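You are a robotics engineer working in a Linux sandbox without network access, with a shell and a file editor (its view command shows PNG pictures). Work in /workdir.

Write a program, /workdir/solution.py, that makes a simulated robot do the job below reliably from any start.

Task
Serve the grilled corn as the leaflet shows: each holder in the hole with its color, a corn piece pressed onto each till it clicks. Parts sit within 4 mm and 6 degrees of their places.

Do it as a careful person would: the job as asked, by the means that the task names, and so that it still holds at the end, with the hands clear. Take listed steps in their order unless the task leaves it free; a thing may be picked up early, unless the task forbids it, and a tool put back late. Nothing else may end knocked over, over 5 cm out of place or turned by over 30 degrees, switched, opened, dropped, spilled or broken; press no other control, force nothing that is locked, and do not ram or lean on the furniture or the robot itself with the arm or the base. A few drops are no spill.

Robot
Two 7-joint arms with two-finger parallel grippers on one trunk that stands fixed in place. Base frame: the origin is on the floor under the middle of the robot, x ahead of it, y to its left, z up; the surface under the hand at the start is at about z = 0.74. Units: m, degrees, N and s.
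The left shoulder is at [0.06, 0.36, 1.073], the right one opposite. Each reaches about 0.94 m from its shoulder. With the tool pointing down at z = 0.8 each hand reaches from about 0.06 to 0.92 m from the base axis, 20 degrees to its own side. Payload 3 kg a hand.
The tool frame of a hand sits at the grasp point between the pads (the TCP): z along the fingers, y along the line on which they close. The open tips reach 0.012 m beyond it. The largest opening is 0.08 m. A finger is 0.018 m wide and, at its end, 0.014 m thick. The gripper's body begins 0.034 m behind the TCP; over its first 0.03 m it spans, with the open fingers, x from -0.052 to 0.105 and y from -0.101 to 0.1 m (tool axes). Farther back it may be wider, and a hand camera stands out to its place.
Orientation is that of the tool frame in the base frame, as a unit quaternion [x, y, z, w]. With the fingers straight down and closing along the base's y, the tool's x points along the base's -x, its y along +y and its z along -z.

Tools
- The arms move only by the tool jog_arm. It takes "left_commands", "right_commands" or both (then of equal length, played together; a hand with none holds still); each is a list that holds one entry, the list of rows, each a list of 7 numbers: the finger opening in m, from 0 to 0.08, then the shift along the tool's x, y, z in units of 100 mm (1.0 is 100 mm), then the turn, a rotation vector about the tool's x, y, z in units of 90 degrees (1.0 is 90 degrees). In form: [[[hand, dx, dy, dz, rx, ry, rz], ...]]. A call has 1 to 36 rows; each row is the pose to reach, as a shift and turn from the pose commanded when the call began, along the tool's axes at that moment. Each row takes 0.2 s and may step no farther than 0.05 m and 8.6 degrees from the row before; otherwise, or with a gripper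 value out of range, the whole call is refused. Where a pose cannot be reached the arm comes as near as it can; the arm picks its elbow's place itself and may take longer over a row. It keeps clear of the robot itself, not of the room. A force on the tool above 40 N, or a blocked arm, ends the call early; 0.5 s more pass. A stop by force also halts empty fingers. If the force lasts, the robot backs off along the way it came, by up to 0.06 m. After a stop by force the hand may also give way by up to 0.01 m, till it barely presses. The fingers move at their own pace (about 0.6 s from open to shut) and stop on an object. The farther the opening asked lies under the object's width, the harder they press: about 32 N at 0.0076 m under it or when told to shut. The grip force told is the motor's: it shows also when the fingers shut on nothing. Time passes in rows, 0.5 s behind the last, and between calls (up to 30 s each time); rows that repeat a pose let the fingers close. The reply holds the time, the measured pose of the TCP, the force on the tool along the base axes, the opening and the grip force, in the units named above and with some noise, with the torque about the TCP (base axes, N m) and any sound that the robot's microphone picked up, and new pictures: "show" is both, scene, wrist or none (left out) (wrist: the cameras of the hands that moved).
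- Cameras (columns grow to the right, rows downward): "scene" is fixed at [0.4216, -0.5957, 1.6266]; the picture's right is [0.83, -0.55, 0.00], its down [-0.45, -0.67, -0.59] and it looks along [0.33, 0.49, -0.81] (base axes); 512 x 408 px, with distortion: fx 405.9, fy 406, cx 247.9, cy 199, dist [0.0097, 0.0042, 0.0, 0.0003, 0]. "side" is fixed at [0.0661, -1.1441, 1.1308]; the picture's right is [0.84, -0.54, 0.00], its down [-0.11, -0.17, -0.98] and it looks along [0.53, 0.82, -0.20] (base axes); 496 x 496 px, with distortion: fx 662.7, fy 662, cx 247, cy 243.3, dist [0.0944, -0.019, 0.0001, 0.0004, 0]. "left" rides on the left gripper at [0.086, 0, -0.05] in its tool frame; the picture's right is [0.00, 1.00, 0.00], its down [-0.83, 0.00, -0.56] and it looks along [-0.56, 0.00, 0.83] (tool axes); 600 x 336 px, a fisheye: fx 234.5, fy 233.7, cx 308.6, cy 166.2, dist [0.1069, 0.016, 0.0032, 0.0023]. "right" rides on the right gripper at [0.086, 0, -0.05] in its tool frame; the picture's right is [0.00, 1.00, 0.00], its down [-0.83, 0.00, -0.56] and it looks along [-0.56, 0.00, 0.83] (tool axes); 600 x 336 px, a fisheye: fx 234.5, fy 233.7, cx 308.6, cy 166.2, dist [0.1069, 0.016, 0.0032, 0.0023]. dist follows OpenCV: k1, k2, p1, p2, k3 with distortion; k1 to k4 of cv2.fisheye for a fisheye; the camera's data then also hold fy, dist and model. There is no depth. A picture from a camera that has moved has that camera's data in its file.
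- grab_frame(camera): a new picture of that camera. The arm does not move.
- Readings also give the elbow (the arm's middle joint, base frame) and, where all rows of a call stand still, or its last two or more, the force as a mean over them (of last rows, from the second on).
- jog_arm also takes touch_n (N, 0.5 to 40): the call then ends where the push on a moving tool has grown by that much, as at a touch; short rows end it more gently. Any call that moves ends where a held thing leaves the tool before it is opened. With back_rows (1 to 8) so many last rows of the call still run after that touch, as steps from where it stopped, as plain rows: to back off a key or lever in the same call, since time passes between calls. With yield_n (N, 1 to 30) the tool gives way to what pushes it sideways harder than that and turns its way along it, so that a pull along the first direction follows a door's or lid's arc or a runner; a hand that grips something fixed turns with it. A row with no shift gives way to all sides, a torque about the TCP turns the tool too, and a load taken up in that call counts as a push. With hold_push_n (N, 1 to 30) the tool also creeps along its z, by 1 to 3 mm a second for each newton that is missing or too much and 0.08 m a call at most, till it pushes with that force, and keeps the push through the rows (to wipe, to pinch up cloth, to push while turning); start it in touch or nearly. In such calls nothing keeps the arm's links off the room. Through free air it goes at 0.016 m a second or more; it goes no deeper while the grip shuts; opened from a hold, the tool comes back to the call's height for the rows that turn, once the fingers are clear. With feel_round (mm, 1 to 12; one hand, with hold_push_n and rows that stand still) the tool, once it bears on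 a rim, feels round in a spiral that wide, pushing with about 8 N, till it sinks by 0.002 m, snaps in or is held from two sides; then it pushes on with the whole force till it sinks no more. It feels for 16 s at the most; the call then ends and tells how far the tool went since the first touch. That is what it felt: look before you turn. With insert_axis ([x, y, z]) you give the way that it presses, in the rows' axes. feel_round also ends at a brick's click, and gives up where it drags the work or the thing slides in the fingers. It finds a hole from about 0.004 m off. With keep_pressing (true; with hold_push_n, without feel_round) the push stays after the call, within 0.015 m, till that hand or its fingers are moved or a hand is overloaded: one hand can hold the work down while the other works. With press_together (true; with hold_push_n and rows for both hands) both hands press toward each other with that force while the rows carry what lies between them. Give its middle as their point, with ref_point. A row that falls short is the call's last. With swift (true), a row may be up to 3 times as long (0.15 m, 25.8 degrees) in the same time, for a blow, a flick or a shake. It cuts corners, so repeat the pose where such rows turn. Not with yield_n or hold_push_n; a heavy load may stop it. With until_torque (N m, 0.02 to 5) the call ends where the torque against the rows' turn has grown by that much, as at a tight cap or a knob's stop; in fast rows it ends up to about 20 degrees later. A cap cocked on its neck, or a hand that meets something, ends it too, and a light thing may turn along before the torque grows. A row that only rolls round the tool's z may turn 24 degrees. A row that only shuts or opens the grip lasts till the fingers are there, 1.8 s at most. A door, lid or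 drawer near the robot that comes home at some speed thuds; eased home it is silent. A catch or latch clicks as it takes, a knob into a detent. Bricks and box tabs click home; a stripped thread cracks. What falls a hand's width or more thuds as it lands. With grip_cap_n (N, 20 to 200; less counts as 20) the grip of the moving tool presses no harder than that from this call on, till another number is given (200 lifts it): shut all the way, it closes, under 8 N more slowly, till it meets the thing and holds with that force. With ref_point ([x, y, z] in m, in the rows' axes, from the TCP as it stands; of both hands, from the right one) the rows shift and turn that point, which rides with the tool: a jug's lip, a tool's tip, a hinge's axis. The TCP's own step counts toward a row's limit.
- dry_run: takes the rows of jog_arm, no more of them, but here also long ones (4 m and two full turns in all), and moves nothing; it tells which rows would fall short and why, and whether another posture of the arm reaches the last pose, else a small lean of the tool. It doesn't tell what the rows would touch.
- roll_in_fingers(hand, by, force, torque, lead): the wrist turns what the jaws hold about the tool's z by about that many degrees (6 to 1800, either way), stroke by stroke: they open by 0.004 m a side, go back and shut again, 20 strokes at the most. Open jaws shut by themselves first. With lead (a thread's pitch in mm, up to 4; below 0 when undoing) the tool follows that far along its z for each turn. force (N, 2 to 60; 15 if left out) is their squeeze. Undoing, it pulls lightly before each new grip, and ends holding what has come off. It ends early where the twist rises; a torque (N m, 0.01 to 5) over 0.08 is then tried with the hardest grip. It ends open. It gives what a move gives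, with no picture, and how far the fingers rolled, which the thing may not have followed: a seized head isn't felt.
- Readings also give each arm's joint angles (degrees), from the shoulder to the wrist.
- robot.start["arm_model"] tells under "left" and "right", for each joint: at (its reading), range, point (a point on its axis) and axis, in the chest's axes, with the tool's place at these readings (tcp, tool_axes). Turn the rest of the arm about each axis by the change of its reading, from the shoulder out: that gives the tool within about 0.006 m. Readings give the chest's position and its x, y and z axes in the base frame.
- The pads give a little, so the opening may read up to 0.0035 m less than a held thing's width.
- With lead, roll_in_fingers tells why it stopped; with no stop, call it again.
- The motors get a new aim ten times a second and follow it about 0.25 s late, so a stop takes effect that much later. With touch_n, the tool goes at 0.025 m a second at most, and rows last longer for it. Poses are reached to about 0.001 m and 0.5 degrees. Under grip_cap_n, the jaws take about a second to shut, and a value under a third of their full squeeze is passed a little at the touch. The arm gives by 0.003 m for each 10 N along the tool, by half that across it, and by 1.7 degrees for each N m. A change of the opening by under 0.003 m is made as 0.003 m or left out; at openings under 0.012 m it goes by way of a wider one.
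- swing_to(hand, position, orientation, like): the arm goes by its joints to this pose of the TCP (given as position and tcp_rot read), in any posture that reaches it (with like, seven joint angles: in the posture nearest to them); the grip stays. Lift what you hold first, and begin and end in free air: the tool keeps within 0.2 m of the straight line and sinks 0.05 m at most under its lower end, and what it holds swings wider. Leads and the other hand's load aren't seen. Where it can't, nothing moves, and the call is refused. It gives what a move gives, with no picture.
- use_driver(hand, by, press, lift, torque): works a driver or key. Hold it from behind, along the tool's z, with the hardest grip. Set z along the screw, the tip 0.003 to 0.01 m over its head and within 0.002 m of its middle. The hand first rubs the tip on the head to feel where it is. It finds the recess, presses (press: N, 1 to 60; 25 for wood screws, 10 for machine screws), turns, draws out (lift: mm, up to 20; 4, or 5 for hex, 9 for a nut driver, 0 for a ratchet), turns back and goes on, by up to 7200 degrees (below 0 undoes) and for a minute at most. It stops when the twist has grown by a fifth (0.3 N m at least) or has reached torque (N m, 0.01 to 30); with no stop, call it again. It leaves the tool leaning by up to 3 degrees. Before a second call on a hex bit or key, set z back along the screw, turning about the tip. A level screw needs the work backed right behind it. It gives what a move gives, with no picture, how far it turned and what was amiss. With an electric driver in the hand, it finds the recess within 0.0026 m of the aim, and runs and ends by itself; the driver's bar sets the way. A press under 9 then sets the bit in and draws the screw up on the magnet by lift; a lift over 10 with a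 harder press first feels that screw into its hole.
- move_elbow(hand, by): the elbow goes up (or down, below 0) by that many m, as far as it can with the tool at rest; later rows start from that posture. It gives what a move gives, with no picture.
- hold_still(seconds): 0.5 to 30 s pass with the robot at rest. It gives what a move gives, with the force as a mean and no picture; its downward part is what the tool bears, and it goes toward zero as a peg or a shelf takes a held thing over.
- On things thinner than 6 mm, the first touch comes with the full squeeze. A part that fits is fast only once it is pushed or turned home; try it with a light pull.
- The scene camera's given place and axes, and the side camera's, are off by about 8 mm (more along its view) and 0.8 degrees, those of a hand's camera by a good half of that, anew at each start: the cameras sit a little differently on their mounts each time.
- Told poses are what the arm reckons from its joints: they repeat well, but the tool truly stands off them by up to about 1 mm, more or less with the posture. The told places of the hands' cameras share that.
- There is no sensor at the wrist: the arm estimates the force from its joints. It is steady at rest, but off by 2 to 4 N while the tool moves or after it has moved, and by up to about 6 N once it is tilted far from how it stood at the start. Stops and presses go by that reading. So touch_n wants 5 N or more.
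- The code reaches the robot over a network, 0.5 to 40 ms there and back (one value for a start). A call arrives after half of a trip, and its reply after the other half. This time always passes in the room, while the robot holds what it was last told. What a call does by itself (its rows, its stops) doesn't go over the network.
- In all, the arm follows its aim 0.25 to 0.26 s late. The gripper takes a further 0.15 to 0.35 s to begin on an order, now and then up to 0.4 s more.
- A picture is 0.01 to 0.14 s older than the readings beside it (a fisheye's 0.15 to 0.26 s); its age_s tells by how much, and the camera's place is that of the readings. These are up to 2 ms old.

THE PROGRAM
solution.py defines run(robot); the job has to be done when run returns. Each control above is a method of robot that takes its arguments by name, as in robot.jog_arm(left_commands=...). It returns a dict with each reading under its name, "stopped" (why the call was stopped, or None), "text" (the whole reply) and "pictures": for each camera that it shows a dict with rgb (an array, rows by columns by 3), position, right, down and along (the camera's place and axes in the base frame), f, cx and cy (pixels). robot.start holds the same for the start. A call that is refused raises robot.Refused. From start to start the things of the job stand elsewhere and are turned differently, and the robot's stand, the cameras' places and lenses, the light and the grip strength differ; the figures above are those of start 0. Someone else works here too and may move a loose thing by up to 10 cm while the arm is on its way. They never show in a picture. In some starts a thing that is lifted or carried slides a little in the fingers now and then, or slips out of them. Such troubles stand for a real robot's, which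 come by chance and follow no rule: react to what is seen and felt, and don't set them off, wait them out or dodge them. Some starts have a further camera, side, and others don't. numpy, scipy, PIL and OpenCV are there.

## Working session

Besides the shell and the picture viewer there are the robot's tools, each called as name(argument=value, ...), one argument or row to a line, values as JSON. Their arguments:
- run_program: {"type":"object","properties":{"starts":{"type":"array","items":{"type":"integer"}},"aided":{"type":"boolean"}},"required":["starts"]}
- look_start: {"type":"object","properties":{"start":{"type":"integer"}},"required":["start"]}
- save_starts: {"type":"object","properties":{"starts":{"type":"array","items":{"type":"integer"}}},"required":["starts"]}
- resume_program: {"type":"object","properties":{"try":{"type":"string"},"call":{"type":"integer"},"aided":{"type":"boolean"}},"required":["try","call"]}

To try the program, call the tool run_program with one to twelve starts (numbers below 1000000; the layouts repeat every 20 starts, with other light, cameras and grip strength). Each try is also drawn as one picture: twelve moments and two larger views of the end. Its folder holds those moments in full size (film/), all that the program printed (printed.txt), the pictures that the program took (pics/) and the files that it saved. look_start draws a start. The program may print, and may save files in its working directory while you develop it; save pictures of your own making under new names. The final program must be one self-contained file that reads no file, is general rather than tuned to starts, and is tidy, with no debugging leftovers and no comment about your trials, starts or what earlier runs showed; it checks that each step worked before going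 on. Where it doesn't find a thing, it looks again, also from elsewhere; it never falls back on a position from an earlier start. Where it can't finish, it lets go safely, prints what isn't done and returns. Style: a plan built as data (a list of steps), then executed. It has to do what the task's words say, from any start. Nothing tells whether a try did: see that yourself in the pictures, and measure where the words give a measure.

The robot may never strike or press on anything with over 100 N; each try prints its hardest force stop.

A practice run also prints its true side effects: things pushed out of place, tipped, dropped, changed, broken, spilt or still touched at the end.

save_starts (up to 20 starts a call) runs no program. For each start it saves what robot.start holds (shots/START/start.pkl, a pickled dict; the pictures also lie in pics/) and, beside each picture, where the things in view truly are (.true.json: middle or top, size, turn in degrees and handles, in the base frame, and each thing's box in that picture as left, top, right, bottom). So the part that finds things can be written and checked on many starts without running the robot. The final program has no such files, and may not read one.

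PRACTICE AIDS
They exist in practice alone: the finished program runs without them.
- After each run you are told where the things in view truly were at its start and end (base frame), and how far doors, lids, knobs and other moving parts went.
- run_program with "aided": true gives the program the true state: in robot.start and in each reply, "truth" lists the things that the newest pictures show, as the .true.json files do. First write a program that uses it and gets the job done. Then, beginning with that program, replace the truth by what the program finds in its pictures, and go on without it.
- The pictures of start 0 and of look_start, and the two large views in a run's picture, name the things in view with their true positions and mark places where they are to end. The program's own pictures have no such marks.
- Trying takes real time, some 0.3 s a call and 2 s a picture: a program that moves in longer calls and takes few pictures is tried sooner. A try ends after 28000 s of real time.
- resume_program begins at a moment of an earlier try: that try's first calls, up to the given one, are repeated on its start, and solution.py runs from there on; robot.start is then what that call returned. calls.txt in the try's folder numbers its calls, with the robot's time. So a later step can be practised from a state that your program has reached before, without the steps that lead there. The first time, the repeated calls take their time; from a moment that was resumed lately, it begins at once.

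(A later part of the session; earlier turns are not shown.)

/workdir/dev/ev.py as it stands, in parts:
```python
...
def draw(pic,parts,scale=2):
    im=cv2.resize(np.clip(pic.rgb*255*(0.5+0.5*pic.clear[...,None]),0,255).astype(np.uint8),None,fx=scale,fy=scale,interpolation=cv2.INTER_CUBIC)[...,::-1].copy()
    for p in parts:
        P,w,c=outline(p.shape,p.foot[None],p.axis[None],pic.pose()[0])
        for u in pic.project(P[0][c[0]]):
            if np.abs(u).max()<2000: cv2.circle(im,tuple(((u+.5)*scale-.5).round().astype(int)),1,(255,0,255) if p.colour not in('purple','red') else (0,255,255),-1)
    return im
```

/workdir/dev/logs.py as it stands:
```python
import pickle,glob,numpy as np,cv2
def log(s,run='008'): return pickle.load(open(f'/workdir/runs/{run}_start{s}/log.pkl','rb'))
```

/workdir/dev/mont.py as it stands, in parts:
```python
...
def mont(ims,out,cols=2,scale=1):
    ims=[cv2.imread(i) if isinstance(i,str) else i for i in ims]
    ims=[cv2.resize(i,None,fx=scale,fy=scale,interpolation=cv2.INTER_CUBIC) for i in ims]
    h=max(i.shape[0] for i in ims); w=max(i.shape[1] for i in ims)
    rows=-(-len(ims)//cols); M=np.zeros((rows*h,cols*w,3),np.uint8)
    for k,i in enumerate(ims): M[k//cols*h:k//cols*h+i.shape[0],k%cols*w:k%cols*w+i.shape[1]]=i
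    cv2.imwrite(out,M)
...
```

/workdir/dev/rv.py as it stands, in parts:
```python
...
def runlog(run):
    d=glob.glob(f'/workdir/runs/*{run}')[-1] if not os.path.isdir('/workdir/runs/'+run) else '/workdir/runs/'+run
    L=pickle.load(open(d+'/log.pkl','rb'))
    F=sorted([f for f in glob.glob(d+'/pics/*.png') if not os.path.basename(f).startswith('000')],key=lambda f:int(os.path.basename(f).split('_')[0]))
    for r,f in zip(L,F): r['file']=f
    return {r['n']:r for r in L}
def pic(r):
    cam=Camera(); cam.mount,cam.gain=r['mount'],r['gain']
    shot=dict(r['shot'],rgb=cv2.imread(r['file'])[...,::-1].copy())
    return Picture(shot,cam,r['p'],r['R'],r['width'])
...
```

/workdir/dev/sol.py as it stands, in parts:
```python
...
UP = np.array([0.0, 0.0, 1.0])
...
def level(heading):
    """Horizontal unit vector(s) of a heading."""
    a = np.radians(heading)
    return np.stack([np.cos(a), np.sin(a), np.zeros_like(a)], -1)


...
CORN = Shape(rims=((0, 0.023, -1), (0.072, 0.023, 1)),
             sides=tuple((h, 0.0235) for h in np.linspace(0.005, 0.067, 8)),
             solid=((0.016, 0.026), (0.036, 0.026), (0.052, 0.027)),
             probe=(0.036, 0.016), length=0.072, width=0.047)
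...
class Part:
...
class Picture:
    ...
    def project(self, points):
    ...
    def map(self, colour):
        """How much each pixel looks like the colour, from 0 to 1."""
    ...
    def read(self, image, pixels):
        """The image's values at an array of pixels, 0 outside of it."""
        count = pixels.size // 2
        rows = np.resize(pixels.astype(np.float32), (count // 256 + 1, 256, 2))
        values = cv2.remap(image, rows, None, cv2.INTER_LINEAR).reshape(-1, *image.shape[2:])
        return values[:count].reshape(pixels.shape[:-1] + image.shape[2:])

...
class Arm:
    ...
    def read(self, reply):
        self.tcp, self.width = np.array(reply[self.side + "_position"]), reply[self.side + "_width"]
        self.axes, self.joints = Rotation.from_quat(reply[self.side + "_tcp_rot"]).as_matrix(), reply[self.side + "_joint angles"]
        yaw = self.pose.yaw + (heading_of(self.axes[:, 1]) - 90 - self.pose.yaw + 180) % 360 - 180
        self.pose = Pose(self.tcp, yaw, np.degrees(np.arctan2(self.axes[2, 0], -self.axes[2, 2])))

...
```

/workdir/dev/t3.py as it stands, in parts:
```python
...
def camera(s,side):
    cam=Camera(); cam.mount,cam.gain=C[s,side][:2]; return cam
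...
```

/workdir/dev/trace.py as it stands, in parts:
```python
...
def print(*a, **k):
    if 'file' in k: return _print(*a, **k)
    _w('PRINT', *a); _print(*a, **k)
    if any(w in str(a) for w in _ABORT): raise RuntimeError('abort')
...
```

```bash
cd /workdir; cat src/e_job.py; cat dev/trace.py dev/build.sh
```

```text
# ---------------------------------------------------------------- the job

# Hand positions (x, y towards the arm's own side, z) and pitches for looking over the table.
SURVEYS = [[((0.52, 0.42, 1.03), 0), ((0.73, 0.33, 1.03), 0), ((0.57, 0.08, 1.05), 0)],
           [((0.68, 0.44, 1.02), 0), ((0.66, 0.14, 1.03), 10), ((0.50, 0.22, 1.03), 15)],
           [((0.58, 0.44, 1.05), 15), ((0.76, 0.22, 1.02), 0), ((0.48, 0.02, 1.05), 10)]]
PARKED = {"left": np.array([0.55, 0.44, 1.08]), "right": np.array([0.55, -0.5, 1.08])}
# Yaw, pitch, height and the distance short of the stand's middle for calibrating a camera.
CALIBRATION_VIEWS = [(-65, 0, 0.97, 0.04), (-10, -18, 0.98, 0.10), (0, 0, 0.92, 0.02), (10, 18, 0.98, -0.03), (65, 0, 0.97, 0.04)]
BORE_DARKNESS = 0.2     # an end face with the bore is darker in the middle than this, a plain one is not
MOST_TROUBLES, MOST_ACTIONS = 7, 30    # for each part
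MOST_BUMPS = 2          # after so many stops in what should be free air, the job is given up


class Job:
    def __init__(self, robot):
        self.arms = [Arm(robot, "left"), Arm(robot, "right")]
        self.stand = None
        self.loose = []                                  # parts that are not yet at their places
        self.done = {HOLDER: set(), CORN: set()}         # colours of the holes that have theirs
        self.load = None                                 # the transfer whose part is in a hand
        self.far, self.left = 0.0, 0.57                  # how far ahead and to the left there is known to be room
        self.grid = table_grid(0.01, TABLE)
        self.bare = np.zeros(self.grid.shape[:2])        # where bare table was seen
        self.flat = np.zeros(self.grid.shape[:2])        # where table, wood or corn was seen
        self.surveys = itertools.cycle(SURVEYS[1:] + SURVEYS[:1])

    # -- what is on the table

    def seat(self, shape, hole):
        return self.stand.seat(shape, hole, hole if shape is HOLDER else "corn")

    def seated(self):
        return [self.seat(shape, hole) for shape, holes in self.done.items() for hole in holes]

    def planner(self, without=None):
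        parts = [part for part in self.loose + self.seated() if part is not without]
        balls = np.concatenate([self.stand.balls(), *(part.balls() for part in parts)])
        clutter = self.grid[::2, ::2][cv2.blur(self.flat, (5, 5))[::2, ::2] < 0.65]
        clutter = np.insert(clutter + 0.022 * UP, 3, 0.013, axis=1)
        for x, y, _ in (part.middle for part in self.loose if part.score > 0.55):
            self.far, self.left = max(self.far, x + 0.035), max(self.left, y + 0.15)
        return Planner(balls, clutter, max(self.far, self.stand.balls()[:, 0].max() + 0.01), self.left)

    def free_spots(self, part, goal):
        """Bare places on the table, the handiest first."""
        bare = cv2.erode(self.bare, cv2.getStructuringElement(cv2.MORPH_ELLIPSE, (11, 11)), borderValue=0) > 0.6
        spots, planner = self.grid[::3, ::3][bare[::3, ::3]], self.planner(part)
        room = np.min(np.linalg.norm(spots[:, None, :2] - planner.balls[:, :2], axis=-1) - planner.balls[:, 3], axis=1)
        spots = spots[(room > 0.06) & (spots[:, 0] < planner.far - 0.06) & (spots[:, 0] > 0.42)]
        chosen = []
        for spot in sorted(spots, key=lambda s: apart(s, part.middle) + apart(s, goal.middle)):
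            if all(apart(spot, other) > 0.05 for other in chosen):
                chosen.append(spot)
        return chosen[:16]

    def update(self, old, new):
        self.loose = [new if part is old else part for part in self.loose]
        return new

    def holds(self, arm):
        return self.load is not None and self.load.arm is arm

    # -- moving about

    def travel(self, arm, goal):
        """Goes to a pose with the other arm parked."""
        for other in self.arms:
            if other is not arm:
                self.park(other)
        self.fly(arm, goal)

    def fly(self, arm, goal):
        """Up, across and down to a pose, over everything near the way."""
        start, height = arm.pose, 0.0
        if self.stand is None:
            height = max(start.tcp[2], goal.tcp[2])
        elif apart(start.tcp, goal.tcp) > 0.012 or np.hypot(goal.yaw - start.yaw, goal.pitch - start.pitch) > 8:
            balls = self.planner().balls
            for pose in (start.towards(goal, share) for share in np.linspace(0, 1, 12)):
                near = balls[np.linalg.norm(balls[:, :2] - pose.tcp[:2], axis=1) < 0.17]
                hang = -(box_corners(hand_boxes(0.08)) @ pose.axes[2]).min()
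                if self.holds(arm):
                    held = self.load.grip.holding(self.load.part, np.zeros(3), pose.axes).balls()
                    hang = max(hang, np.max(held[:, 3] - held[:, 2]))
                height = max(height, np.max(near[:, 2] + near[:, 3], initial=SOCKET_TOP + 0.01) + hang + 0.018)
        if start.tcp[2] < height - 0.004:
            arm.move(start.at_height(height))
        for pose in (goal.at_height(height), goal) if goal.tcp[2] < height - 0.004 else (goal,):
            if height:
                arm.straighten()
            arm.move(pose)

    def park(self, arm):
        if np.linalg.norm(arm.tcp - PARKED[arm.side]) > 0.02:
            arm.rise()
            self.fly(arm, Pose(PARKED[arm.side], 0.0))

    def look_from(self, arm, pose):
        """A picture from the pose, or from the nearest one towards the shoulder that is allowed."""
        if self.stand is not None:
            planner, inwards = self.planner(), -level(arm.azimuth(pose.tcp))
            poses = (replace(pose, tcp=pose.tcp + inwards * back + UP * up)
                     for up in (0, 0.05) for back in np.arange(0, 0.25, 0.02))
            pose = next((p for p in poses if planner.allows(arm, p)), None)
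            if pose is None:
                raise Trouble("there is no place to look from")
        self.travel(arm, pose)
        picture = arm.look()
        if self.holds(arm):
            picture.hide(self.load.grip.holding(self.load.part, arm.tcp, arm.axes))
        return picture

    # -- looking

    def survey(self, arm, views):
        return [self.look_from(arm, Pose(np.array(place) * [1, -arm.sense, 1], 0.0, pitch)) for place, pitch in views]

    def set_up_camera(self, arm):
        """Finds the stand, calibrates the arm's camera on it, and gives the pictures of the arm's side."""
        for views in SURVEYS:
            pictures = self.survey(arm, views)
            score, stand = locate_stand(pictures)
            if score < 0.7:
                continue
            self.stand = stand = replace(stand, colours=ring_colours(pictures, stand))
            outwards = arm.azimuth(stand.centre) / 2
            close = [self.look_from(arm, Pose(at_height(stand.centre - short * level(outwards + yaw), z), outwards + yaw, pitch))
                     for yaw, pitch, z, short in CALIBRATION_VIEWS]
            self.stand, misfit = calibrate(arm.camera, close, stand)
            note("cal", arm, misfit, self.stand, score)
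            if misfit < 1.0:
                self.stand.colours = ring_colours(close, self.stand)
                return pictures
            arm.camera.mount = np.zeros(6)
        raise Trouble("the stand was not found")

    def chart_table(self, pictures):
        for picture in pictures:
            table, shown = picture.seen("table", self.grid)
            others = np.maximum(picture.seen("wood", self.grid)[0], picture.seen("corn", self.grid)[0])
            self.bare = np.maximum(self.bare, table * shown)
            self.flat = np.maximum(self.flat, np.maximum(table, others) * shown)

    def sight_seated(self, pictures, shape, hole, reach=0.004):
        """The holder in its hole, or the corn piece on it, if the pictures show it there; else None."""
        seat = self.seat(shape, hole)
        seen = refine(pictures, seat if shape is CORN else replace(seat, shape=HOLDER_IN_RING), on_table(reach))
        filled = shape is CORN or seen_around(pictures, hole, seen.at(HOLE_DEPTH)[None], 0.004)[0] > 0.4
        note("seated", pictures[0], seat, replace(seen, shape=shape), seen_around(pictures, hole, seen.at(HOLE_DEPTH)[None], 0.004)[0])
        return seen if filled and seen.score > 0.4 and apart(seen.foot, seat.foot) < reach else None

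    def find_holders(self, pictures):
        """Looks for the loose holders: on their tray, in another's hole or, failing these, lying about."""
        missing = [colour for colour in COLOURS if colour not in self.done[HOLDER]]
        self.loose = [part for part in self.loose if part.shape is not HOLDER]
        for colour in missing:
            found = find_parts(pictures, HOLDER, colour, 1, lying=False)
            found += [settle(pictures, self.stand.seat(HOLDER, hole, colour), 0.003) for hole in missing if hole != colour]
            if all(part.score < 0.65 for part in found):
                found += find_parts(pictures, HOLDER, colour, 1)
            self.loose += sorted((part for part in found if part.score > 0.55), key=lambda part: -part.score)[:1]

    def find_corn(self, pictures):
        for picture, hole in itertools.product(pictures, self.done[CORN]):
            picture.hide(self.seat(CORN, hole))
        found = find_parts(pictures, CORN, "corn", len(COLOURS) - len(self.done[CORN]))
        self.loose = [part for part in self.loose if part.shape is not CORN] + found

    def take_stock(self):
        """Finds the stand and all the parts."""
        pictures = [picture for arm in self.arms for picture in self.set_up_camera(arm)]
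        self.chart_table(pictures)
        self.find_holders(pictures)
        self.find_corn(pictures)
        note("stock", self)

    def look_at_stand(self, arm):
        """Pictures of the stand from two sides."""
        outwards = arm.azimuth(self.stand.centre) / 2
        return [self.look_from(arm, Pose(at_height(self.stand.centre - 0.05 * level(outwards + yaw), 1.02), outwards + yaw))
                for yaw in (-40, 40)]

    def find_stand_again(self, pictures):
        score, stand = locate_stand(pictures, self.stand.yaw + np.arange(-30, 31, 5))
        guesses = [self.stand, replace(self.stand, centre=at_height(stand.centre, self.stand.centre[2]), yaw=stand.yaw)]
        self.stand = max((refine_stand(pictures, guess, self.done) for guess in guesses), key=lambda fit: fit[0])[1]

    def look_again(self, shape, hole):
        """Looks at the stand anew and, with empty hands, for the loose parts from other places."""
        arm = self.load.arm if self.load else self.arms[int(self.stand.hole(hole)[1] < 0)]
        pictures = self.look_at_stand(arm)
        self.find_stand_again(pictures)
        if self.load:
            return
        if self.sight_seated(pictures, shape, hole):
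            self.done[shape].add(hole)
        views = next(self.surveys)
        pictures += [picture for each in sorted(self.arms, key=lambda a: a is not arm) for picture in self.survey(each, views)]
        (self.find_holders if shape is HOLDER else self.find_corn)(pictures)
        note("again", self)

    def sight(self, picture, part):
        """Where a close picture shows the part now; it may have been moved."""
        seen = settle([picture], part, 0.012)
        note("sight", picture, part, seen)
        if seen.score < 0.55:
            others = [p for p in self.loose + self.seated() if p is not part]
            found = [p for p in find_parts([picture], part.shape, part.colour, 5 if part.shape is CORN else 1, part.shape is CORN)
                     if apart(p.middle, part.middle) < 0.13 and p.score > 0.6 and not any(overlap(p, other) for other in others)]
            if not found:
                raise Trouble(f"the {part.colour} part is no longer where it was")
            seen = min(found, key=lambda p: apart(p.middle, part.middle))
            note("moved", picture, part, seen)
        elif seen.shape is CORN and seen.axis[2] > 0.7:
            darkness = bore_darkness(picture, seen.at(CORN.length), UP)
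            note("top", darkness)
            if darkness > BORE_DARKNESS:
                seen = seen.flipped()
        return self.update(part, seen)

    def tell_ends(self, part):
        """Looks at the ends of a lying corn piece; gives the piece with its bore at its foot."""
        views, darkness, planner = [], {}, self.planner()
        for arm, end in itertools.product(self.arms, (1, -1)):
            azimuth = arm.azimuth(part.middle)
            turned = (heading_of(end * part.axis) - azimuth + 180) % 360 - 180
            poses = (Pose(at_height(part.middle - end * 0.085 * part.axis, z), azimuth + turned + full)
                     for z in (0.87, 0.93) for full in (0, -360, 360))
            pose = next((p for p in poses if planner.allows(arm, p)), None)
            if pose:
                views.append((apart(arm.shoulder, part.middle) + abs(pose.yaw - azimuth) / 2000, arm, end, pose))
        for _, arm, end, pose in sorted(views, key=lambda view: view[0]):
            if end not in darkness and all(abs(d - BORE_DARKNESS) < 0.12 for d in darkness.values()):
                self.travel(arm, pose)
                picture = arm.look()
                seen = self.sight(picture, part)
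                if apart(seen.middle, part.middle) > 0.02 or angle_between(seen.axis, part.axis) > 25:
                    raise Trouble("the lying corn piece has moved")
                part = seen
                darkness[end] = bore_darkness(picture, part.middle - end * part.axis * CORN.length / 2, -end * part.axis)
                note("ends", end, darkness[end], picture, part)
        if not darkness:
            raise Trouble("the ends of the lying corn piece cannot be seen")
        bore_first = darkness.get(1, BORE_DARKNESS) > darkness.get(-1, BORE_DARKNESS)
        return self.update(part, replace(part if bore_first else part.flipped(), end_known=True))

    # -- picking and placing

    def choose(self, shape, hole):
        """The next transfer towards filling the hole."""
        goal = self.seat(shape, hole)
        parts = [part for part in self.loose if part.colour == goal.colour]
        if not parts:
            raise Trouble(f"no {goal.colour} part is in sight")
        for part in sorted(parts, key=lambda p: (p.axis[2] < 0.7, apart(p.middle, goal.middle))):
            if part.lying and shape is CORN and not part.end_known:
                part = self.tell_ends(part)
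            spots = self.free_spots(part, goal)
            if shape is CORN:
                upright = [(Part(shape, part.colour, spot, UP), None) for spot in spots]
            else:
                taken = [p.foot for p in self.loose + self.seated()]
                upright = [(self.stand.seat(shape, other, part.colour), other) for other in COLOURS
                           if other != hole and all(apart(foot, self.stand.hole(other)) > 0.02 for foot in taken)]
            lying = [(Part(shape, part.colour, *resting(shape, spot, heading), end_known=True), None)
                     for spot in spots[:6] for heading in range(0, 360, 45)] if part.axis[2] < 0.7 else []
            planner = self.planner(part)
            for stops in ([], [upright], [lying], [lying, upright]):
                leg = planner.route(self.arms, part, [*stops, [(goal, hole)]])[1]
                if leg:
                    return leg
        raise Trouble(f"no way was found to the {hole} hole")

    def pick(self, transfer):
        """Takes the part if it is where the transfer expects it; if it is not, notes its new place."""
        note("transfer", transfer)
        arm, part, shape = transfer.arm, transfer.part, transfer.part.shape
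        arm.fingers(OPEN_TO_PICK[shape])
        self.travel(arm, transfer.pick.backed(LOOK_BACK[shape]))
        seen = self.sight(arm.look(), part)
        if apart(seen.middle, part.middle) > 0.006 or angle_between(seen.axis, part.axis) > 10:
            return
        pose = transfer.grip.pose(seen, transfer.pick.yaw)
        arm.move(pose.backed(0.05), within=0.001)
        arm.feel_towards(pose)
        picture = arm.look()
        there = refine([picture], seen, on_table(0.006), above=hidden_under(seen))
        note("there", picture, seen, there)
        if np.linalg.norm(arm.tcp - pose.tcp) > 0.003 or there.score < 0.2 or apart(there.middle, seen.middle) > 0.006:
            arm.move(pose.backed(LOOK_BACK[shape]))
            self.sight(arm.look(), seen)
            return
        arm.fingers(0.0)
        if abs(arm.width - shape.width) > (0.003 if shape is HOLDER else 0.005):
            raise Trouble(f"the fingers closed to {arm.width:.4f} m on the {part.colour} part")
        self.loose.remove(seen)
        grip = Grip.of(seen if seen.lying else there, arm.tcp, arm.axes)
        self.load = replace(transfer, part=seen, grip=replace(grip, foot=(grip.foot[0], 0.0, grip.foot[2])),
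                            first_sight=(picture, there))
        arm.move(arm.pose.raised(0.04))

    def deliver(self):
        """Brings the held part over its goal, measures both, and sets it in, on or down."""
        load, arm, shape, hole = self.load, self.load.arm, self.load.part.shape, self.load.hole
        goal = self.stand.seat(shape, hole, load.part.colour) if hole else load.goal
        option = self.planner().best_pose(arm, goal, load.grip, picking=False)
        if option is None:
            raise Trouble("the place is out of reach with this grip")
        self.travel(arm, option[1].raised(0.085 if hole else 0.05))
        picture = arm.look()
        self.check_load()
        held = load.grip.holding(load.part, arm.tcp, arm.axes)
        if load.grip.lean < 25:
            seen = holder_in_hand(picture, held) if shape is HOLDER else corn_in_hand(picture, *load.first_sight)
            note("held", picture, load, seen)
            if seen.score > 0.5:
                held, load.grip = seen, Grip.of(seen, arm.tcp, arm.axes)
        if hole:
            picture.hide(held)
            goal = replace(goal, foot=at_height(self.sight_place(picture, shape, hole), goal.foot[2]))
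        pose = load.grip.pose(goal, option[1].yaw)
        if not hole:
            self.set_down(arm, pose)
        elif shape is HOLDER:
            self.insert_holder(arm, pose)
        else:
            self.press_corn(arm, pose)
        arm.fingers(OPEN_TO_LEAVE[shape])
        self.load = None
        arm.move(pose.raised(0.075))
        if not hole or (shape is HOLDER and hole != goal.colour):
            self.loose.append(goal)
        elif self.sight_seated([arm.look()], shape, hole):
            self.done[shape].add(hole)
        else:
            raise Trouble("the part is not seen at its place")

    def sight_place(self, picture, shape, hole):
        """Where a close picture shows the empty hole for a holder, or the holder for a corn piece."""
        if shape is CORN:
            seen = self.sight_seated([picture], HOLDER, hole, 0.007)
        else:
            seen = refine([picture], self.stand.ring(hole), on_table(0.007))
            note("mark", picture, self.stand.ring(hole), seen)
        if seen is None or (shape is HOLDER and seen.score < 0.6):
            raise Trouble("the place for the part is not where it was")
        return seen.foot

    def check_load(self):
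        if self.load.arm.width < self.load.part.shape.width / 2:
            raise Slip("the part slipped out of the fingers")

    def insert_holder(self, arm, seated):
        arm.move(seated.raised(HOLE_DEPTH + 0.012), within=0.0005)
        arm.feel_towards(seated.raised(-0.008))
        note("insert", arm, seated)
        if arm.tcp[2] > seated.tcp[2] + 0.012:
            arm.press_down(8, 3, feel_round=5)
            note("feel", arm, seated)
        self.check_load()
        if arm.tcp[2] > seated.tcp[2] + 0.012:
            raise Trouble("the holder did not go into the hole")

    def press_corn(self, arm, seated):
        arm.move(seated.raised(HOLDER.length - HEAD_TOP + 0.012), within=0.001)
        clicks = arm.clicks
        arm.feel_towards(seated.raised(-0.01))
        note("touch", arm, seated)
        if arm.tcp[2] > seated.tcp[2] + 0.02:
            raise Trouble("the corn piece missed the spike")
        for force in (22, 28, 32):
            if arm.clicks == clicks:
                arm.press_down(force, 9)
                note("press", arm, seated, arm.clicks - clicks)
        self.check_load()
        if arm.clicks == clicks:
            raise Trouble("the corn piece did not click")

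    def set_down(self, arm, at_rest):
        arm.move(at_rest.raised(0.025), within=0.001)
        touched = arm.feel_towards(at_rest.raised(-0.012), force=6, step=0.0025)
        note("setdown", arm, at_rest, touched)
        self.check_load()
        if not touched or arm.tcp[2] > at_rest.tcp[2] + 0.012:
            raise Trouble("the part did not come to rest")

    def put_back(self):
        """Returns the held part to where it was picked up."""
        self.load.goal, self.load.hole = self.load.part, None
        self.deliver()

    def back_off(self):
        """After trouble: empty hands open, and all hands rise clear."""
        for arm in self.arms:
            if not self.holds(arm):
                arm.fingers(max(arm.opening, min(arm.width + 0.025, 0.08)))
            arm.rise()

    def let_go(self):
        """Lowers a part that is still held until it touches, and leaves it there."""
        arm, spots = self.load.arm, self.free_spots(self.load.part, self.load.part)
        spot = spots[0] if spots else self.load.part.middle
        self.travel(arm, replace(self.load.pick, tcp=at_height(spot, 0.9)))
        arm.feel_towards(arm.pose.at_height(TABLE), force=6)
        arm.fingers(OPEN_TO_LEAVE[self.load.part.shape])
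        self.load = None
        arm.rise()

    def attempt(self, action, *arguments):
        """Runs an action and tells whether it worked; after trouble the hands are brought clear."""
        try:
            action(*arguments)
            return True
        except Trouble as trouble:
            print(f"{action.__name__.replace('_', ' ')}: {trouble}")
            if isinstance(trouble, Slip):
                self.load = None
            elif self.load:
                self.load.troubles += 1
            if action != self.back_off:
                self.attempt(self.back_off)
            return False

    # -- the steps of the plan

    def fetch(self, shape, hole):
        self.pick(self.choose(shape, hole))

    def fill(self, shape, hole):
        """Brings a holder, or a corn piece, to one hole; after trouble it looks again and goes on."""
        if shape is CORN and hole not in self.done[HOLDER]:
            return
        troubles, worked = 0, True
        for _ in range(MOST_ACTIONS):
            if hole in self.done[shape] or troubles == MOST_TROUBLES or sum(arm.bumps for arm in self.arms) >= MOST_BUMPS:
                break
            if not worked:
                worked = self.attempt(self.look_again, shape, hole)
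            elif not self.load:
                worked = self.attempt(self.fetch, shape, hole)
            else:
                worked = self.attempt(self.deliver if self.load.troubles < 2 else self.put_back)
            troubles += not worked
        for action in (self.put_back, self.let_go):
            if self.load:
                self.attempt(action)

    def clear_hands(self):
        for arm in self.arms:
            self.park(arm)

    def holes_for(self, shape):
        """The holes, those first that lie farthest from the arm on the side of the parts."""
        middle = np.mean([part.middle for part in self.loose if part.shape is shape] or [self.stand.centre], axis=0)
        shoulder = self.arms[int(middle[1] < 0)].shoulder
        return sorted(COLOURS, key=lambda hole: -apart(self.stand.hole(hole), shoulder))

    def report(self):
        missing = [f"the {hole} holder is not in its hole" for hole in COLOURS if hole not in self.done[HOLDER]]
        missing += [f"no corn piece is on the {hole} holder" for hole in COLOURS if hole not in self.done[CORN]]
        print("Not done: " + "; ".join(missing) if missing else "The corn is served.")


def note(*args):
    pass


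def run(robot):
    job = Job(robot)
    plan = []
    if job.attempt(job.take_stock):
        plan += [(job.fill, shape, hole) for shape in (HOLDER, CORN) for hole in job.holes_for(shape)]
    plan.append((job.clear_hands,))
    for action, *arguments in plan:
        job.attempt(action, *arguments)
    job.report()


# ---------------------------------------------------------------- development trace (not part of the final program)
import pickle as _pk, time as _time, traceback as _tb
np.set_printoptions(suppress=True, precision=1, linewidth=200)
_LOG = open('trace.txt', 'w'); _PICS = []; _S = dict(truth=[], t=0, n=0)
def _w(*a): print('%5.0f #%d' % (_S['t'], _S['n']), *a, file=_LOG, flush=True)
def _true(part):
    key = 'piece' if part.shape is CORN else 'stand' if part.shape is RING else part.colour + ' corn'
    T = [t for t in _S['truth'] if key in t['name']]
    if not T: return None
    if part.shape is RING:
        H = Stand(at_height(T[0]['centre'], STAND_TOP), T[0]['yaw']).place(HOLES); h = min(H, key=lambda h: apart(h, part.foot)); return 'err %s' % ((part.foot - h) * 1000)
    t = min(T, key=lambda t: np.linalg.norm(part.middle - t['centre']))
    return 'err %s tilt %s/%.0f' % ((part.middle - t['centre']) * 1000, t.get('tilt'), angle_between(part.axis, UP))
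def _p(p): return None if p is None else '%s@%s%s sc %.2f %s' % (p.colour, p.middle * 1000, ' L%.0f' % heading_of(p.axis) if p.lying else ' INV' if p.axis[2] < 0 else '', p.score, _true(p) or '')
def note(tag, *a):
    if tag == 'cal': _w(tag, a[0].side, 'misfit %.2f' % a[1], a[0].camera.mount[:3] * 1000, a[2].centre * 1000, '%.1f' % a[2].yaw, a[2].colours, '%.2f' % a[3])
    elif tag in ('stock', 'again'): _w(tag, a[0].stand.centre * 1000, '%.1f' % a[0].stand.yaw, *['\n            ' + _p(p) for p in a[0].loose])
    elif tag == 'transfer': t = a[0]; _w('TRANSFER', t.arm.side, t.part.colour, 'lean', t.grip.lean, 'pick yaw %.0f pitch %.0f' % (t.pick.yaw, t.pick.pitch), '->', t.hole, t.goal.middle * 1000, 'lying' if t.goal.lying else '')
    elif tag in ('sight', 'mark', 'moved', 'seated'): _w(' ', tag, _p(a[2]), 'shift', (a[2].middle - a[1].middle) * 1000, *['%.2f' % x for x in a[3:]])
    elif tag == 'there': _w(' ', tag, _p(a[2]), a[2] and (a[2].middle - a[1].middle) * 1000)
    elif tag == 'held':
        g = Grip.of(a[2], a[0].tcp, a[0].axes); _w(' ', tag, _p(a[2]), 'dfoot', (np.array(g.foot) - a[1].grip.foot) * 1000, 'dlean %.1f' % (g.lean - a[1].grip.lean), 'NOM', _true(a[1].grip.holding(a[1].part, a[0].tcp, a[0].axes)), 'yaw %.0f' % a[1].arm.pose.yaw)
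    elif tag in ('insert', 'feel', 'touch', 'press', 'setdown'): _w(' ', tag, (a[0].tcp - a[1].tcp) * 1000, _S['F'], a[2:])
    elif tag == 'ends': _w(' ', tag, a[0], '%.2f' % a[1])
    else: _w(' ', tag, *['%.2f' % x if isinstance(x, (float, np.floating)) else x for x in a])
    for x in a:
        if isinstance(x, Picture):
            for r in _PICS[::-1]:
                if r['shot'] is x.shot: r['notes'].append((tag, [(p.shape is CORN, p.shape is RING, p.colour, p.foot, p.axis, p.score) for p in a if isinstance(p, Part)])); break
_read = Arm.read
def _r(self, reply):
    _S['t'] = reply['time']; _S['F'] = reply[self.side + '_wrist_force']
    if reply.get('truth') is not None: _S['truth'] = reply['truth']
    out = _read(self, reply)
    print(_S['n'], self.side[0], (self.tcp * 1000).round().astype(int), 'y%.0f p%.0f' % (self.pose.yaw, self.pose.pitch), np.round(reply[self.side + '_joint angles']).astype(int), (np.array(reply[self.side + '_elbow']) * 100).round().astype(int), file=_JL, flush=True)
    return out
_JL = open('joints.txt', 'w')
Arm.read = _r
_jog = Arm.command
def _j(self, rows, **k):
    _S['n'] += 1
    try: reply = _jog(self, rows, **k)
    except Trouble as e: _w('   !!', e, self.tcp * 1000); raise
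    heard = [l for l in reply['text'].split('\n') if 'heard' in l and 'snap' not in l]
    if heard or (reply['stopped'] and 'touch_n' not in k and 'feel_round' not in k): _w('   !!', heard, reply['stopped'], self.tcp * 1000)
    return reply
Arm.command = _j
_look = Arm.look
def _l(self):
    p = _look(self); shot = p.shot
    _PICS.append(dict(shot=shot, side=self.side, cam=self.camera, p=p.tcp, R=p.axes, width=p.opening, truth=_S['truth'], n=_S['n'], notes=[])); return p
Arm.look = _l
_print = print
def print(*a, **k):
    if 'file' in k: return _print(*a, **k)
    _w('PRINT', *a); _print(*a, **k)
    if any(w in str(a) for w in _ABORT): raise RuntimeError('abort')
_ABORT = ('blocked', 'falls short')
_run = run
def run(robot):
    t0 = _time.process_time()
    try: _run(robot)
    except Exception: _w(_tb.format_exc()); raise
    finally:
        _w('cpu %.0f' % (_time.process_time() - t0))
        for r in _PICS:
            c = r.pop('cam'); r['mount'], r['gain'] = c.mount, c.gain
            r['shot'] = dict(r['shot'], rgb=None)
        _pk.dump(_PICS, open('log.pkl', 'wb'))
#!/bin/bash
cd /workdir; cat src/*.py dev/trace.py > solution.py; python3 -m py_compile solution.py && wc -l solution.py
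```

```bash
cd /workdir; ls; ls dev; cat dev/rv.py dev/ev.py dev/t13.py dev/t3.py dev/summ.sh; ls runs 2>/dev/null | head -80
```

```text
__pycache__
dev
pics
runs
shots
solution.py
src
src_v1
start0
view
aided1.py
base.py
build.sh
cal.pkl
cam.py
crop.py
ev.py
lay.py
logs.py
m1.py
m2.py
m3.py
m4.py
mont.py
rv.py
sol.py
sub.py
summ.py
summ.sh
t1.py
t10.py
t11.py
t12.py
t13.py
t2.py
t3.py
t4.py
t5.py
t6.py
t7.py
t8.py
t9.py
trace.py
x1.py
from ev import *
def runlog(run):
    d=glob.glob(f'/workdir/runs/*{run}')[-1] if not os.path.isdir('/workdir/runs/'+run) else '/workdir/runs/'+run
    L=pickle.load(open(d+'/log.pkl','rb'))
    F=sorted([f for f in glob.glob(d+'/pics/*.png') if not os.path.basename(f).startswith('000')],key=lambda f:int(os.path.basename(f).split('_')[0]))
    for r,f in zip(L,F): r['file']=f
    return {r['n']:r for r in L}
def pic(r):
    cam=Camera(); cam.mount,cam.gain=r['mount'],r['gain']
    shot=dict(r['shot'],rgb=cv2.imread(r['file'])[...,::-1].copy())
    return Picture(shot,cam,r['p'],r['R'],r['width'])
def parts(r,last=True):
    out=[]
    for tag,P in r['notes']:
        for c,ring,col,foot,axis,sc in (P[-1:] if last else P): out.append(Part(CORN if c else RING if ring else HOLDER,col,foot,axis,sc))
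    return out
def truepart(r,col):
    t=[t for t in r['truth'] if col+' corn' in t['name']][0]; return Part(HOLDER,col,np.array(t['centre'])-.057*UP,UP)
if __name__=='__main__':
    L=runlog(sys.argv[1]); sc=float(sys.argv[3]); ims=[]
    for n in sys.argv[4:]:
        r=L[int(n)]; im=draw(pic(r),parts(r),sc); cv2.putText(im,n,(5,20),0,.7,(255,255,255),2); ims.append(im)
    mont(ims,'../view/a.png',int(sys.argv[2]),1)
import sys,time,pickle,numpy as np,cv2
np.set_printoptions(suppress=True,precision=2,linewidth=200)
import glob,os
src=''.join(open(f).read() for f in sorted(glob.glob('/workdir/src/*.py')))
open('/workdir/dev/sol.py','w').write(src)
sys.path.insert(0,'/workdir/dev')
from sol import *
from logs import log
from mont import mont
STARTS=[1,2,4,5,9,13,16,18]
def pics(L,side,tag,cam): return [Picture(l['pic'],cam,l['p'],l['R'],l['width']) for l in L if l['side']==side and l['tag'].startswith(tag)]
def tru(L,name):
    T={}
    for l in L:
        for t in l['truth']:
            if name in t['name']:
                if not any(np.linalg.norm(np.array(k)-t['centre'])<.02 for k in T): T[tuple(t['centre'])]=t
    return list(T.values())
def draw(pic,parts,scale=2):
    im=cv2.resize(np.clip(pic.rgb*255*(0.5+0.5*pic.clear[...,None]),0,255).astype(np.uint8),None,fx=scale,fy=scale,interpolation=cv2.INTER_CUBIC)[...,::-1].copy()
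    for p in parts:
        P,w,c=outline(p.shape,p.foot[None],p.axis[None],pic.pose()[0])
        for u in pic.project(P[0][c[0]]):
            if np.abs(u).max()<2000: cv2.circle(im,tuple(((u+.5)*scale-.5).round().astype(int)),1,(255,0,255) if p.colour not in('purple','red') else (0,255,255),-1)
    return im
from rv import *
L=runlog('014_start26'); ims=[]
K=[k for k in L if L[k]['side']=='right'][:3]
for n in K:
    P=pic(L[n]); ims.append(draw(P,[],1)); ims.append(cv2.cvtColor((P.map('corn')*255).astype(np.uint8),cv2.COLOR_GRAY2BGR))
mont(ims[::2]+ims[1::2],'../view/a.png',3,.9)
from ev import *
C=pickle.load(open('cal.pkl','rb'))
def camera(s,side):
    cam=Camera(); cam.mount,cam.gain=C[s,side][:2]; return cam
if __name__=='__main__':
  for s in STARTS:
    L=log(s); t=time.time()
    P=pics(L,'left','survey',camera(s,'left')); o=''
    for c in COLOURS:
        F=find_parts(P,HOLDER,c,2,lying=False); T=tru(L,c+' corn')[0]
        o+=' | '+c+' '+' '.join('%s %.2f'%(((f.middle-T['centre'])[:2]*1000).round(1),f.score) for f in F)
    print(s,o,'t %.1f'%(time.time()-t)); t=time.time()
    P=pics(L,'right','survey',camera(s,'right')); T=tru(L,'piece'); o=''
    for f in find_parts(P,CORN,'corn',8):
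        k=min(T,key=lambda t:apart(t['centre'],f.middle))
        o+=' | %s%s %s %.2f'%('L' if f.lying else 'U','l' if k['tilt']>10 else 'u',((f.middle-k['centre'])[:2]*1000).round(1),f.score)+(' %.0f/%.0f'%(heading_of(f.axis),k['yaw']) if f.lying else '')
    print('  ',o,'t %.1f'%(time.time()-t))
#!/bin/bash
# summary of the newest batch
cd /workdir/runs; b=${1:-$(ls | tail -1 | cut -d_ -f1)}
for d in ${b}_*; do echo "== $d $(tail -1 $d/trace.txt)"; grep -E "PRINT|!!|moved|feel|ends|Error|TRANSFER.*(None|lean -?[1-9])" $d/trace.txt | cut -c1-${2:-130} | head -${3:-14}; done
002_start1
003_start0
004_start0
005_start0
006_start0
007_start21
007_start22
007_start23
007_start26
007_start27
007_start28
007_start29
007_start30
007_start31
007_start32
007_start34
007_start35
008_start1
008_start13
008_start16
008_start18
008_start2
008_start4
008_start5
008_start9
009_start16
010_start16
011_start18
011_start26
011_start28
011_start4
012_start26
013_start4
014_start26
014_start28
014_start4
014_start7
```

```bash
cd /workdir/dev; cat > t14.py <<'E'
from rv import *
ims=[]
for run in ('014_start26','014_start7','014_start4','014_start28'):
    L=runlog(run)
    K=[k for k in L if L[k]['side']=='right'][:3]
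    P=pic(L[K[1]]); r=L[K[1]]
    T=[t for t in r['truth'] if 'piece' in t['name']]
    print(run,P.camera.gain)
    for t in T:
        c=np.array(t['centre'])
        if t['tilt']<10:
            pts=c+0.036*UP+0.018*level(np.arange(0,360,10))
            px=P.project(pts); raw=P.read(P.shot['rgb'].astype(np.float32),px); bal=P.read(P.rgb,px)
            hsv=cv2.cvtColor(bal[None],cv2.COLOR_RGB2HSV)[0]
            core=P.read(P.rgb,P.project(c+0.036*UP+0.005*level(np.arange(0,360,30))))
            ch=cv2.cvtColor(core[None],cv2.COLOR_RGB2HSV)[0]
            print('  top raw',np.median(raw,0),'hsv',np.percentile(hsv,[10,50,90],axis=0).T.ravel(),'core',np.median(ch,0))
    c=np.mean([t['centre'] for t in T],0); u=P.project(c).astype(int)
    im=draw(P,[],1); x0=np.clip(u[0]-110,0,380); y0=np.clip(u[1]-90,0,156)
    ims.append(cv2.resize(im[y0:y0+180,x0:x0+220],None,fx=2.5,fy=2.5,interpolation=cv2.INTER_CUBIC))
mont(ims,'../view/a.png',2,1)
E
python3 t14.py
```

```text
014_start26 [0.73 0.75 0.8 ]
  top raw [254.63 253.55 121.  ] hsv [62.1  63.88 64.59  0.45  0.49  0.53  0.73  0.75  0.75] core [210.21   0.07   0.78]
  top raw [251.31 211.04  56.16] hsv [44.12 49.97 54.95  0.67  0.75  0.86  0.65  0.72  0.73] core [71.59  0.16  0.75]
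  top raw [255.   222.02  73.79] hsv [48.65 51.54 55.53  0.63  0.68  0.73  0.71  0.73  0.73] core [73.47  0.15  0.75]
  top raw [0. 0. 0.] hsv [0. 0. 0. 0. 0. 0. 0. 0. 0.] core [0. 0. 0.]
014_start7 [0.91 0.93 0.97]
  top raw [248.81 205.05  62.16] hsv [45.9  47.44 53.95  0.61  0.73  0.78  0.85  0.88  0.91] core [45.62  0.21  0.88]
  top raw [212.71 159.89  33.53] hsv [42.62 43.47 45.57  0.79  0.83  0.86  0.71  0.76  0.84] core [40.24  0.34  0.77]
  top raw [239.25 190.97  52.95] hsv [44.59 45.59 46.84  0.74  0.76  0.78  0.83  0.85  0.88] core [43.58  0.24  0.87]
  top raw [0. 0. 0.] hsv [0. 0. 0. 0. 0. 0. 0. 0. 0.] core [0. 0. 0.]
014_start4 [0.9  0.91 0.99]
  top raw [254.38 222.32  54.67] hsv [48.64 51.14 53.78  0.74  0.76  0.79  0.89  0.9   0.9 ] core [63.93  0.16  0.91]
  top raw [253.8  212.08  51.68] hsv [46.45 48.13 49.88  0.74  0.78  0.8   0.88  0.9   0.9 ] core [52.97  0.24  0.9 ]
  top raw [251.08 197.33  43.82] hsv [44.08 44.86 46.35  0.78  0.81  0.83  0.86  0.89  0.9 ] core [41.92  0.31  0.89]
  top raw [254.14 208.06  52.68] hsv [44.62 46.41 50.33  0.74  0.77  0.8   0.88  0.9   0.9 ] core [47.47  0.24  0.9 ]
014_start28 [1.   1.05 1.09]
  top raw [243.1  198.23  57.18] hsv [46.93 48.1  50.37  0.7   0.74  0.77  0.91  0.96  1.  ] core [49.95  0.18  0.97]
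  top raw [199.31 151.51  30.59] hsv [43.79 44.91 46.99  0.78  0.83  0.88  0.74  0.79  0.9 ] core [42.92  0.32  0.8 ]
  top raw [236.36 188.41  52.79] hsv [45.31 46.52 47.33  0.74  0.76  0.78  0.9   0.93  0.95] core [45.33  0.21  0.94]
  top raw [0. 0. 0.] hsv [0. 0. 0. 0. 0. 0. 0. 0. 0.] core [0. 0. 0.]
```

View /workdir/view/a.png

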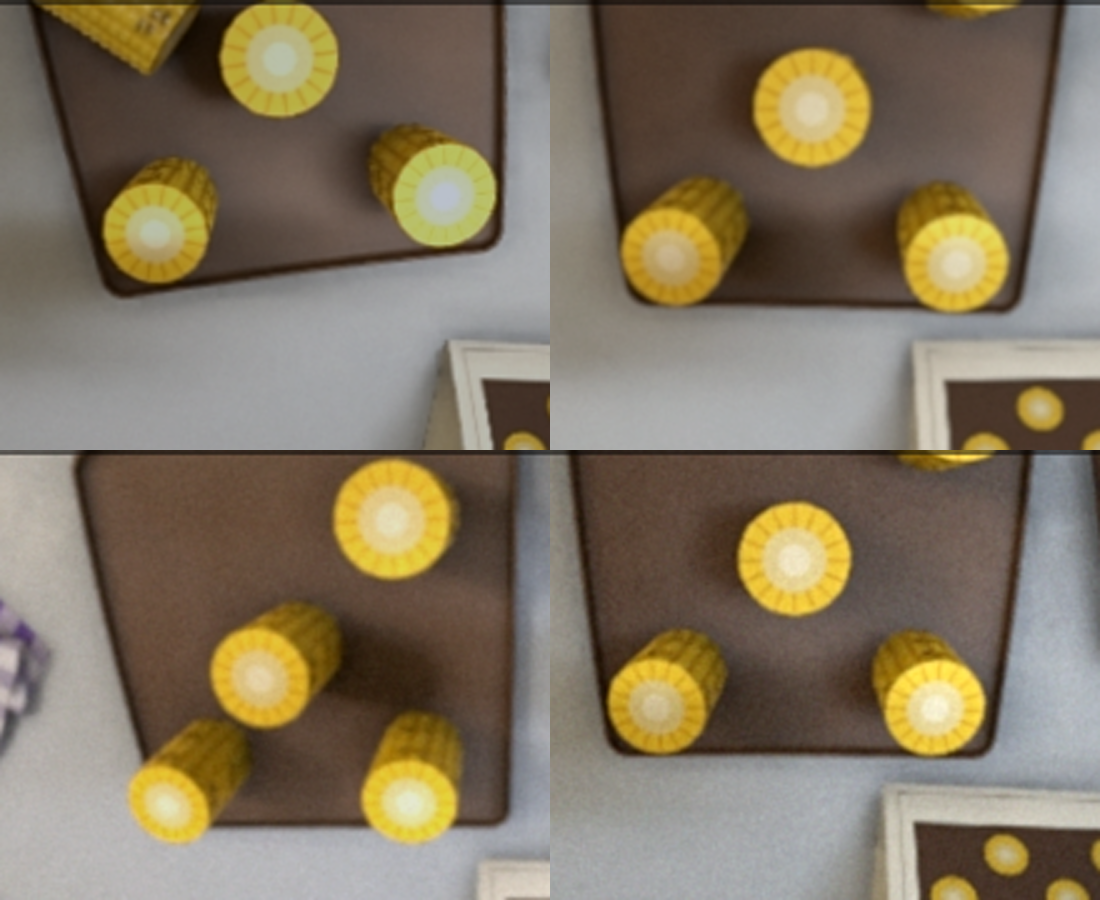

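```bash
cd /workdir/runs/014_start7; grep -n -A11 stock trace.txt | cut -c1-150; awk 'NR>55' trace.txt | cut -c1-170 | head -70; cd /workdir; ls shots | head -50
```

```text
3:   71 #41 stock [605.9 -97.6 787.3] 191.9 
4-            red@[597.8 305.9 801. ] sc 0.91 err [-0.2  0.9  0. ] tilt 0/0 
5-            white@[720.4 188.9 801. ] sc 0.76 err [-1.6 -0.1  0. ] tilt 0/0 
6-            blue@[600.6 185.1 801. ] sc 0.90 err [-1.4  0.1  0. ] tilt 0/0 
7-            green@[717.2 308.7 801. ] sc 0.81 err [-0.8 -0.3  0. ] tilt 0/0 
8-            purple@[659.1 246.8 801. ] sc 0.85 err [-0.9 -0.2  0. ] tilt 0/0 
9-            corn@[ 575.3 -395.4  765.5] L75 sc 0.87 err [ 1.3  0.6 -2.5] tilt 90/90 
10-            corn@[ 736.9 -291.1  778. ] sc 0.60 err [-0.1 -0.1 -2. ] tilt 0/0 
11-            corn@[ 604.7 -285.7  778. ] sc 0.56 err [-0.3 -0.7 -2. ] tilt 0/0 
12-            corn@[ 668.1 -354.2  778. ] sc 0.54 err [ 0.1 -0.2 -2. ] tilt 0/0 
13-            corn@[ 732.1 -422.9  778. ] sc 0.47 err [ 1.1  0.1 -2. ] tilt 0/0
14-   71 #41 TRANSFER left red lean -8 pick yaw -6 pitch -8 -> red [728.4 -97.2 812.3] 
  296 #171   seated corn@[ 721.2 -103.6  865.3] sc -0.77 err [ 55.2 177.4  85.3] tilt 0/0 shift [-6.4 -6.5  0. ] 0.00
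  320 #187 again [605.  -97.6 787.3] 192.0 
            corn@[ 574.9 -396.   765.5] L74 sc 0.83 err [ 0.9 -0.  -2.5] tilt 90/90 
            corn@[ 606.3 -284.9  778. ] sc 0.55 err [ 1.3  0.1 -2. ] tilt 0/0 
            corn@[ 732.5 -422.5  778. ] sc 0.45 err [ 1.5  0.5 -2. ] tilt 0/0
  320 #187 TRANSFER right corn lean 0 pick yaw 8 pitch 0 -> red [727.6 -97.1 865.3] 
  329 #191   sight corn@[ 604.7 -285.1  778. ] sc 0.81 err [-0.3 -0.1 -2. ] tilt 0/0 shift [-1.7 -0.1  0. ]
  329 #191   top -0.01
  333 #194   there corn@[ 605.4 -285.1  778. ] sc 0.94 err [ 0.4 -0.1 -2. ] tilt 0/0 [ 0.8 -0.1  0. ]
  340 #199   held corn@[727.2 -97.6 948.8] sc 0.91 err [ 0.2  0.4 -2.2] tilt 0/0 dfoot [-0.4 -0.   0.3] dlean 0.3 NOM err [ 0.1  0.2 -1.9] tilt 0/0 yaw 21
  340 #199   seated red@[727.7 -97.7 812.3] sc 0.69 err [0.7 0.3 0.3] tilt 0/0 shift [ 0.1 -0.6  0. ] 0.95
  346 #201   touch [ 0.5  0.1 -1.2] [-1.8, -0.6, 0.9] ()
  348 #202   press [ 2.1  0.5 -2.5] [-3.1, -2.4, 19.7] (1,)
  353 #206   seated corn@[727.9 -97.3 865.3] sc 0.97 err [-0.1 -0.3  0.3] tilt 0/0 shift [ 0.3 -0.1  0. ] 0.00
  353 #206 TRANSFER right corn lean 0 pick yaw -5 pitch 0 -> white [658.6 -60.7 865.3] 
  359 #210   sight corn@[ 732.5 -423.5  778. ] sc 0.93 err [ 1.5 -0.5 -2. ] tilt 0/0 shift [-0. -1.  0.]
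  359 #210   top -0.04
  363 #213   there corn@[ 732.  -423.4  778. ] sc 1.00 err [ 1.  -0.4 -2. ] tilt 0/0 [-0.5  0.1  0. ]
  372 #219   held corn@[657.8 -60.8 951.1] sc 0.89 err [ 0.8  0.2 -1.9] tilt 0/0 dfoot [-0.2  0.  -0.2] dlean -0.1 NOM err [ 0.6  0.2 -2.1] tilt 0/0 yaw 11
  372 #219   seated white@[659.  -60.4 812.3] sc 0.85 err [1.  0.6 0.3] tilt 0/0 shift [0.4 0.3 0. ] 0.83
  381 #221   touch [ 0.9  0.1 -0.7] [-1.1, -1.2, 0.7] ()
  383 #222   press [ 2.3  0.7 -2.5] [-2.5, -3.4, 20.2] (1,)
  388 #226   seated corn@[658.2 -61.2 865.3] sc 0.89 err [ 0.2 -0.2  0.3] tilt 0/0 shift [-0.3 -0.6  0. ] 0.00
  393 #229   sight corn@[ 584.1 -394.2  765.5] L74 sc 0.88 err [ 2.1  3.8 -2.5] tilt 90/90 shift [9.3 1.8 0. ]
  393 #229   ends 1 0.41
  393 #229 TRANSFER right corn lean -41 pick yaw 74 pitch 49 -> None [ 480. -270.  776.] 
  407 #233    !! [] stopped in row 1 (right hand): the force on the tool passed its limit at 41 N (the readings are from after the stop); the commanded pose is now the me
  407 #233 PRINT fetch: the right arm was stopped: stopped in row 1 (right hand): the force on the tool passed its limit at 41 N (the readings are from after the stop); t
  419 #239   seated corn@[ 616.7 -118.3  865.3] sc -0.88 err [-41.3 -57.3   0.3] tilt 0/0 shift [6.5 3.9 0. ] 0.00
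  446 #253 again [605.  -97.7 787.3] 192.0 
            corn@[ 582.3 -397.5  765.5] L73 sc 0.92 err [ 0.3  0.5 -2.5] tilt 90/90
  460 #258   sight corn@[ 583.9 -394.7  765.5] L73 sc 0.90 err [ 1.9  3.3 -2.5] tilt 90/90 shift [1.6 2.8 0. ]
  460 #258   ends 1 0.41
  460 #258 TRANSFER right corn lean -41 pick yaw 73 pitch 49 -> None [ 480. -270.  776.] 
  471 #260   sight corn@[ 582.8 -398.5  765.5] L74 sc 0.69 err [ 0.8 -0.5 -2.5] tilt 90/90 shift [-1.1 -3.8  0. ]
  472 #261    !! [] stopped in row 2 (right hand): the force on the tool passed its limit at 46 N (the readings are from after the stop); the commanded pose is now the me
  472 #261 PRINT fetch: the right arm was stopped: stopped in row 2 (right hand): the force on the tool passed its limit at 46 N (the readings are from after the stop); t
  478 #264 PRINT Not done: no corn piece is on the blue holder; no corn piece is on the green holder; no corn piece is on the purple holder
  478 #264 cpu 75
0
1
10
11
12
13
14
15
16
17
18
19
2
3
4
5
6
7
8
9
```

```bash
cd /workdir/dev; cat > t13.py <<'E'
from rv import *
L=runlog(sys.argv[1]); ims=[]
K=[int(x) for x in sys.argv[2:]] or [k for k in L if L[k]['side']=='right'][:3]
print([k for k in L if L[k]['side']=='right'])
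for n in K:
    P=pic(L[n]); T=[Part(CORN,'corn',np.array(t['centre'])-0.036*UP,UP) for t in L[n]['truth'] if 'piece' in t['name'] and t['tilt']<10]
    ims.append(draw(P,T,1)); ims.append(cv2.cvtColor((P.map('corn')*255).astype(np.uint8),cv2.COLOR_GRAY2BGR))
mont(ims[::2]+ims[1::2],'../view/a.png',3,.9)
E
python3 t13.py 014_start7
```

```text
[27, 29, 31, 33, 35, 37, 39, 41, 92, 96, 103, 110, 158, 163, 165, 169, 171, 174, 177, 179, 191, 194, 199, 206, 210, 213, 219, 226, 229, 237, 239, 241, 244, 246, 258, 260]
```

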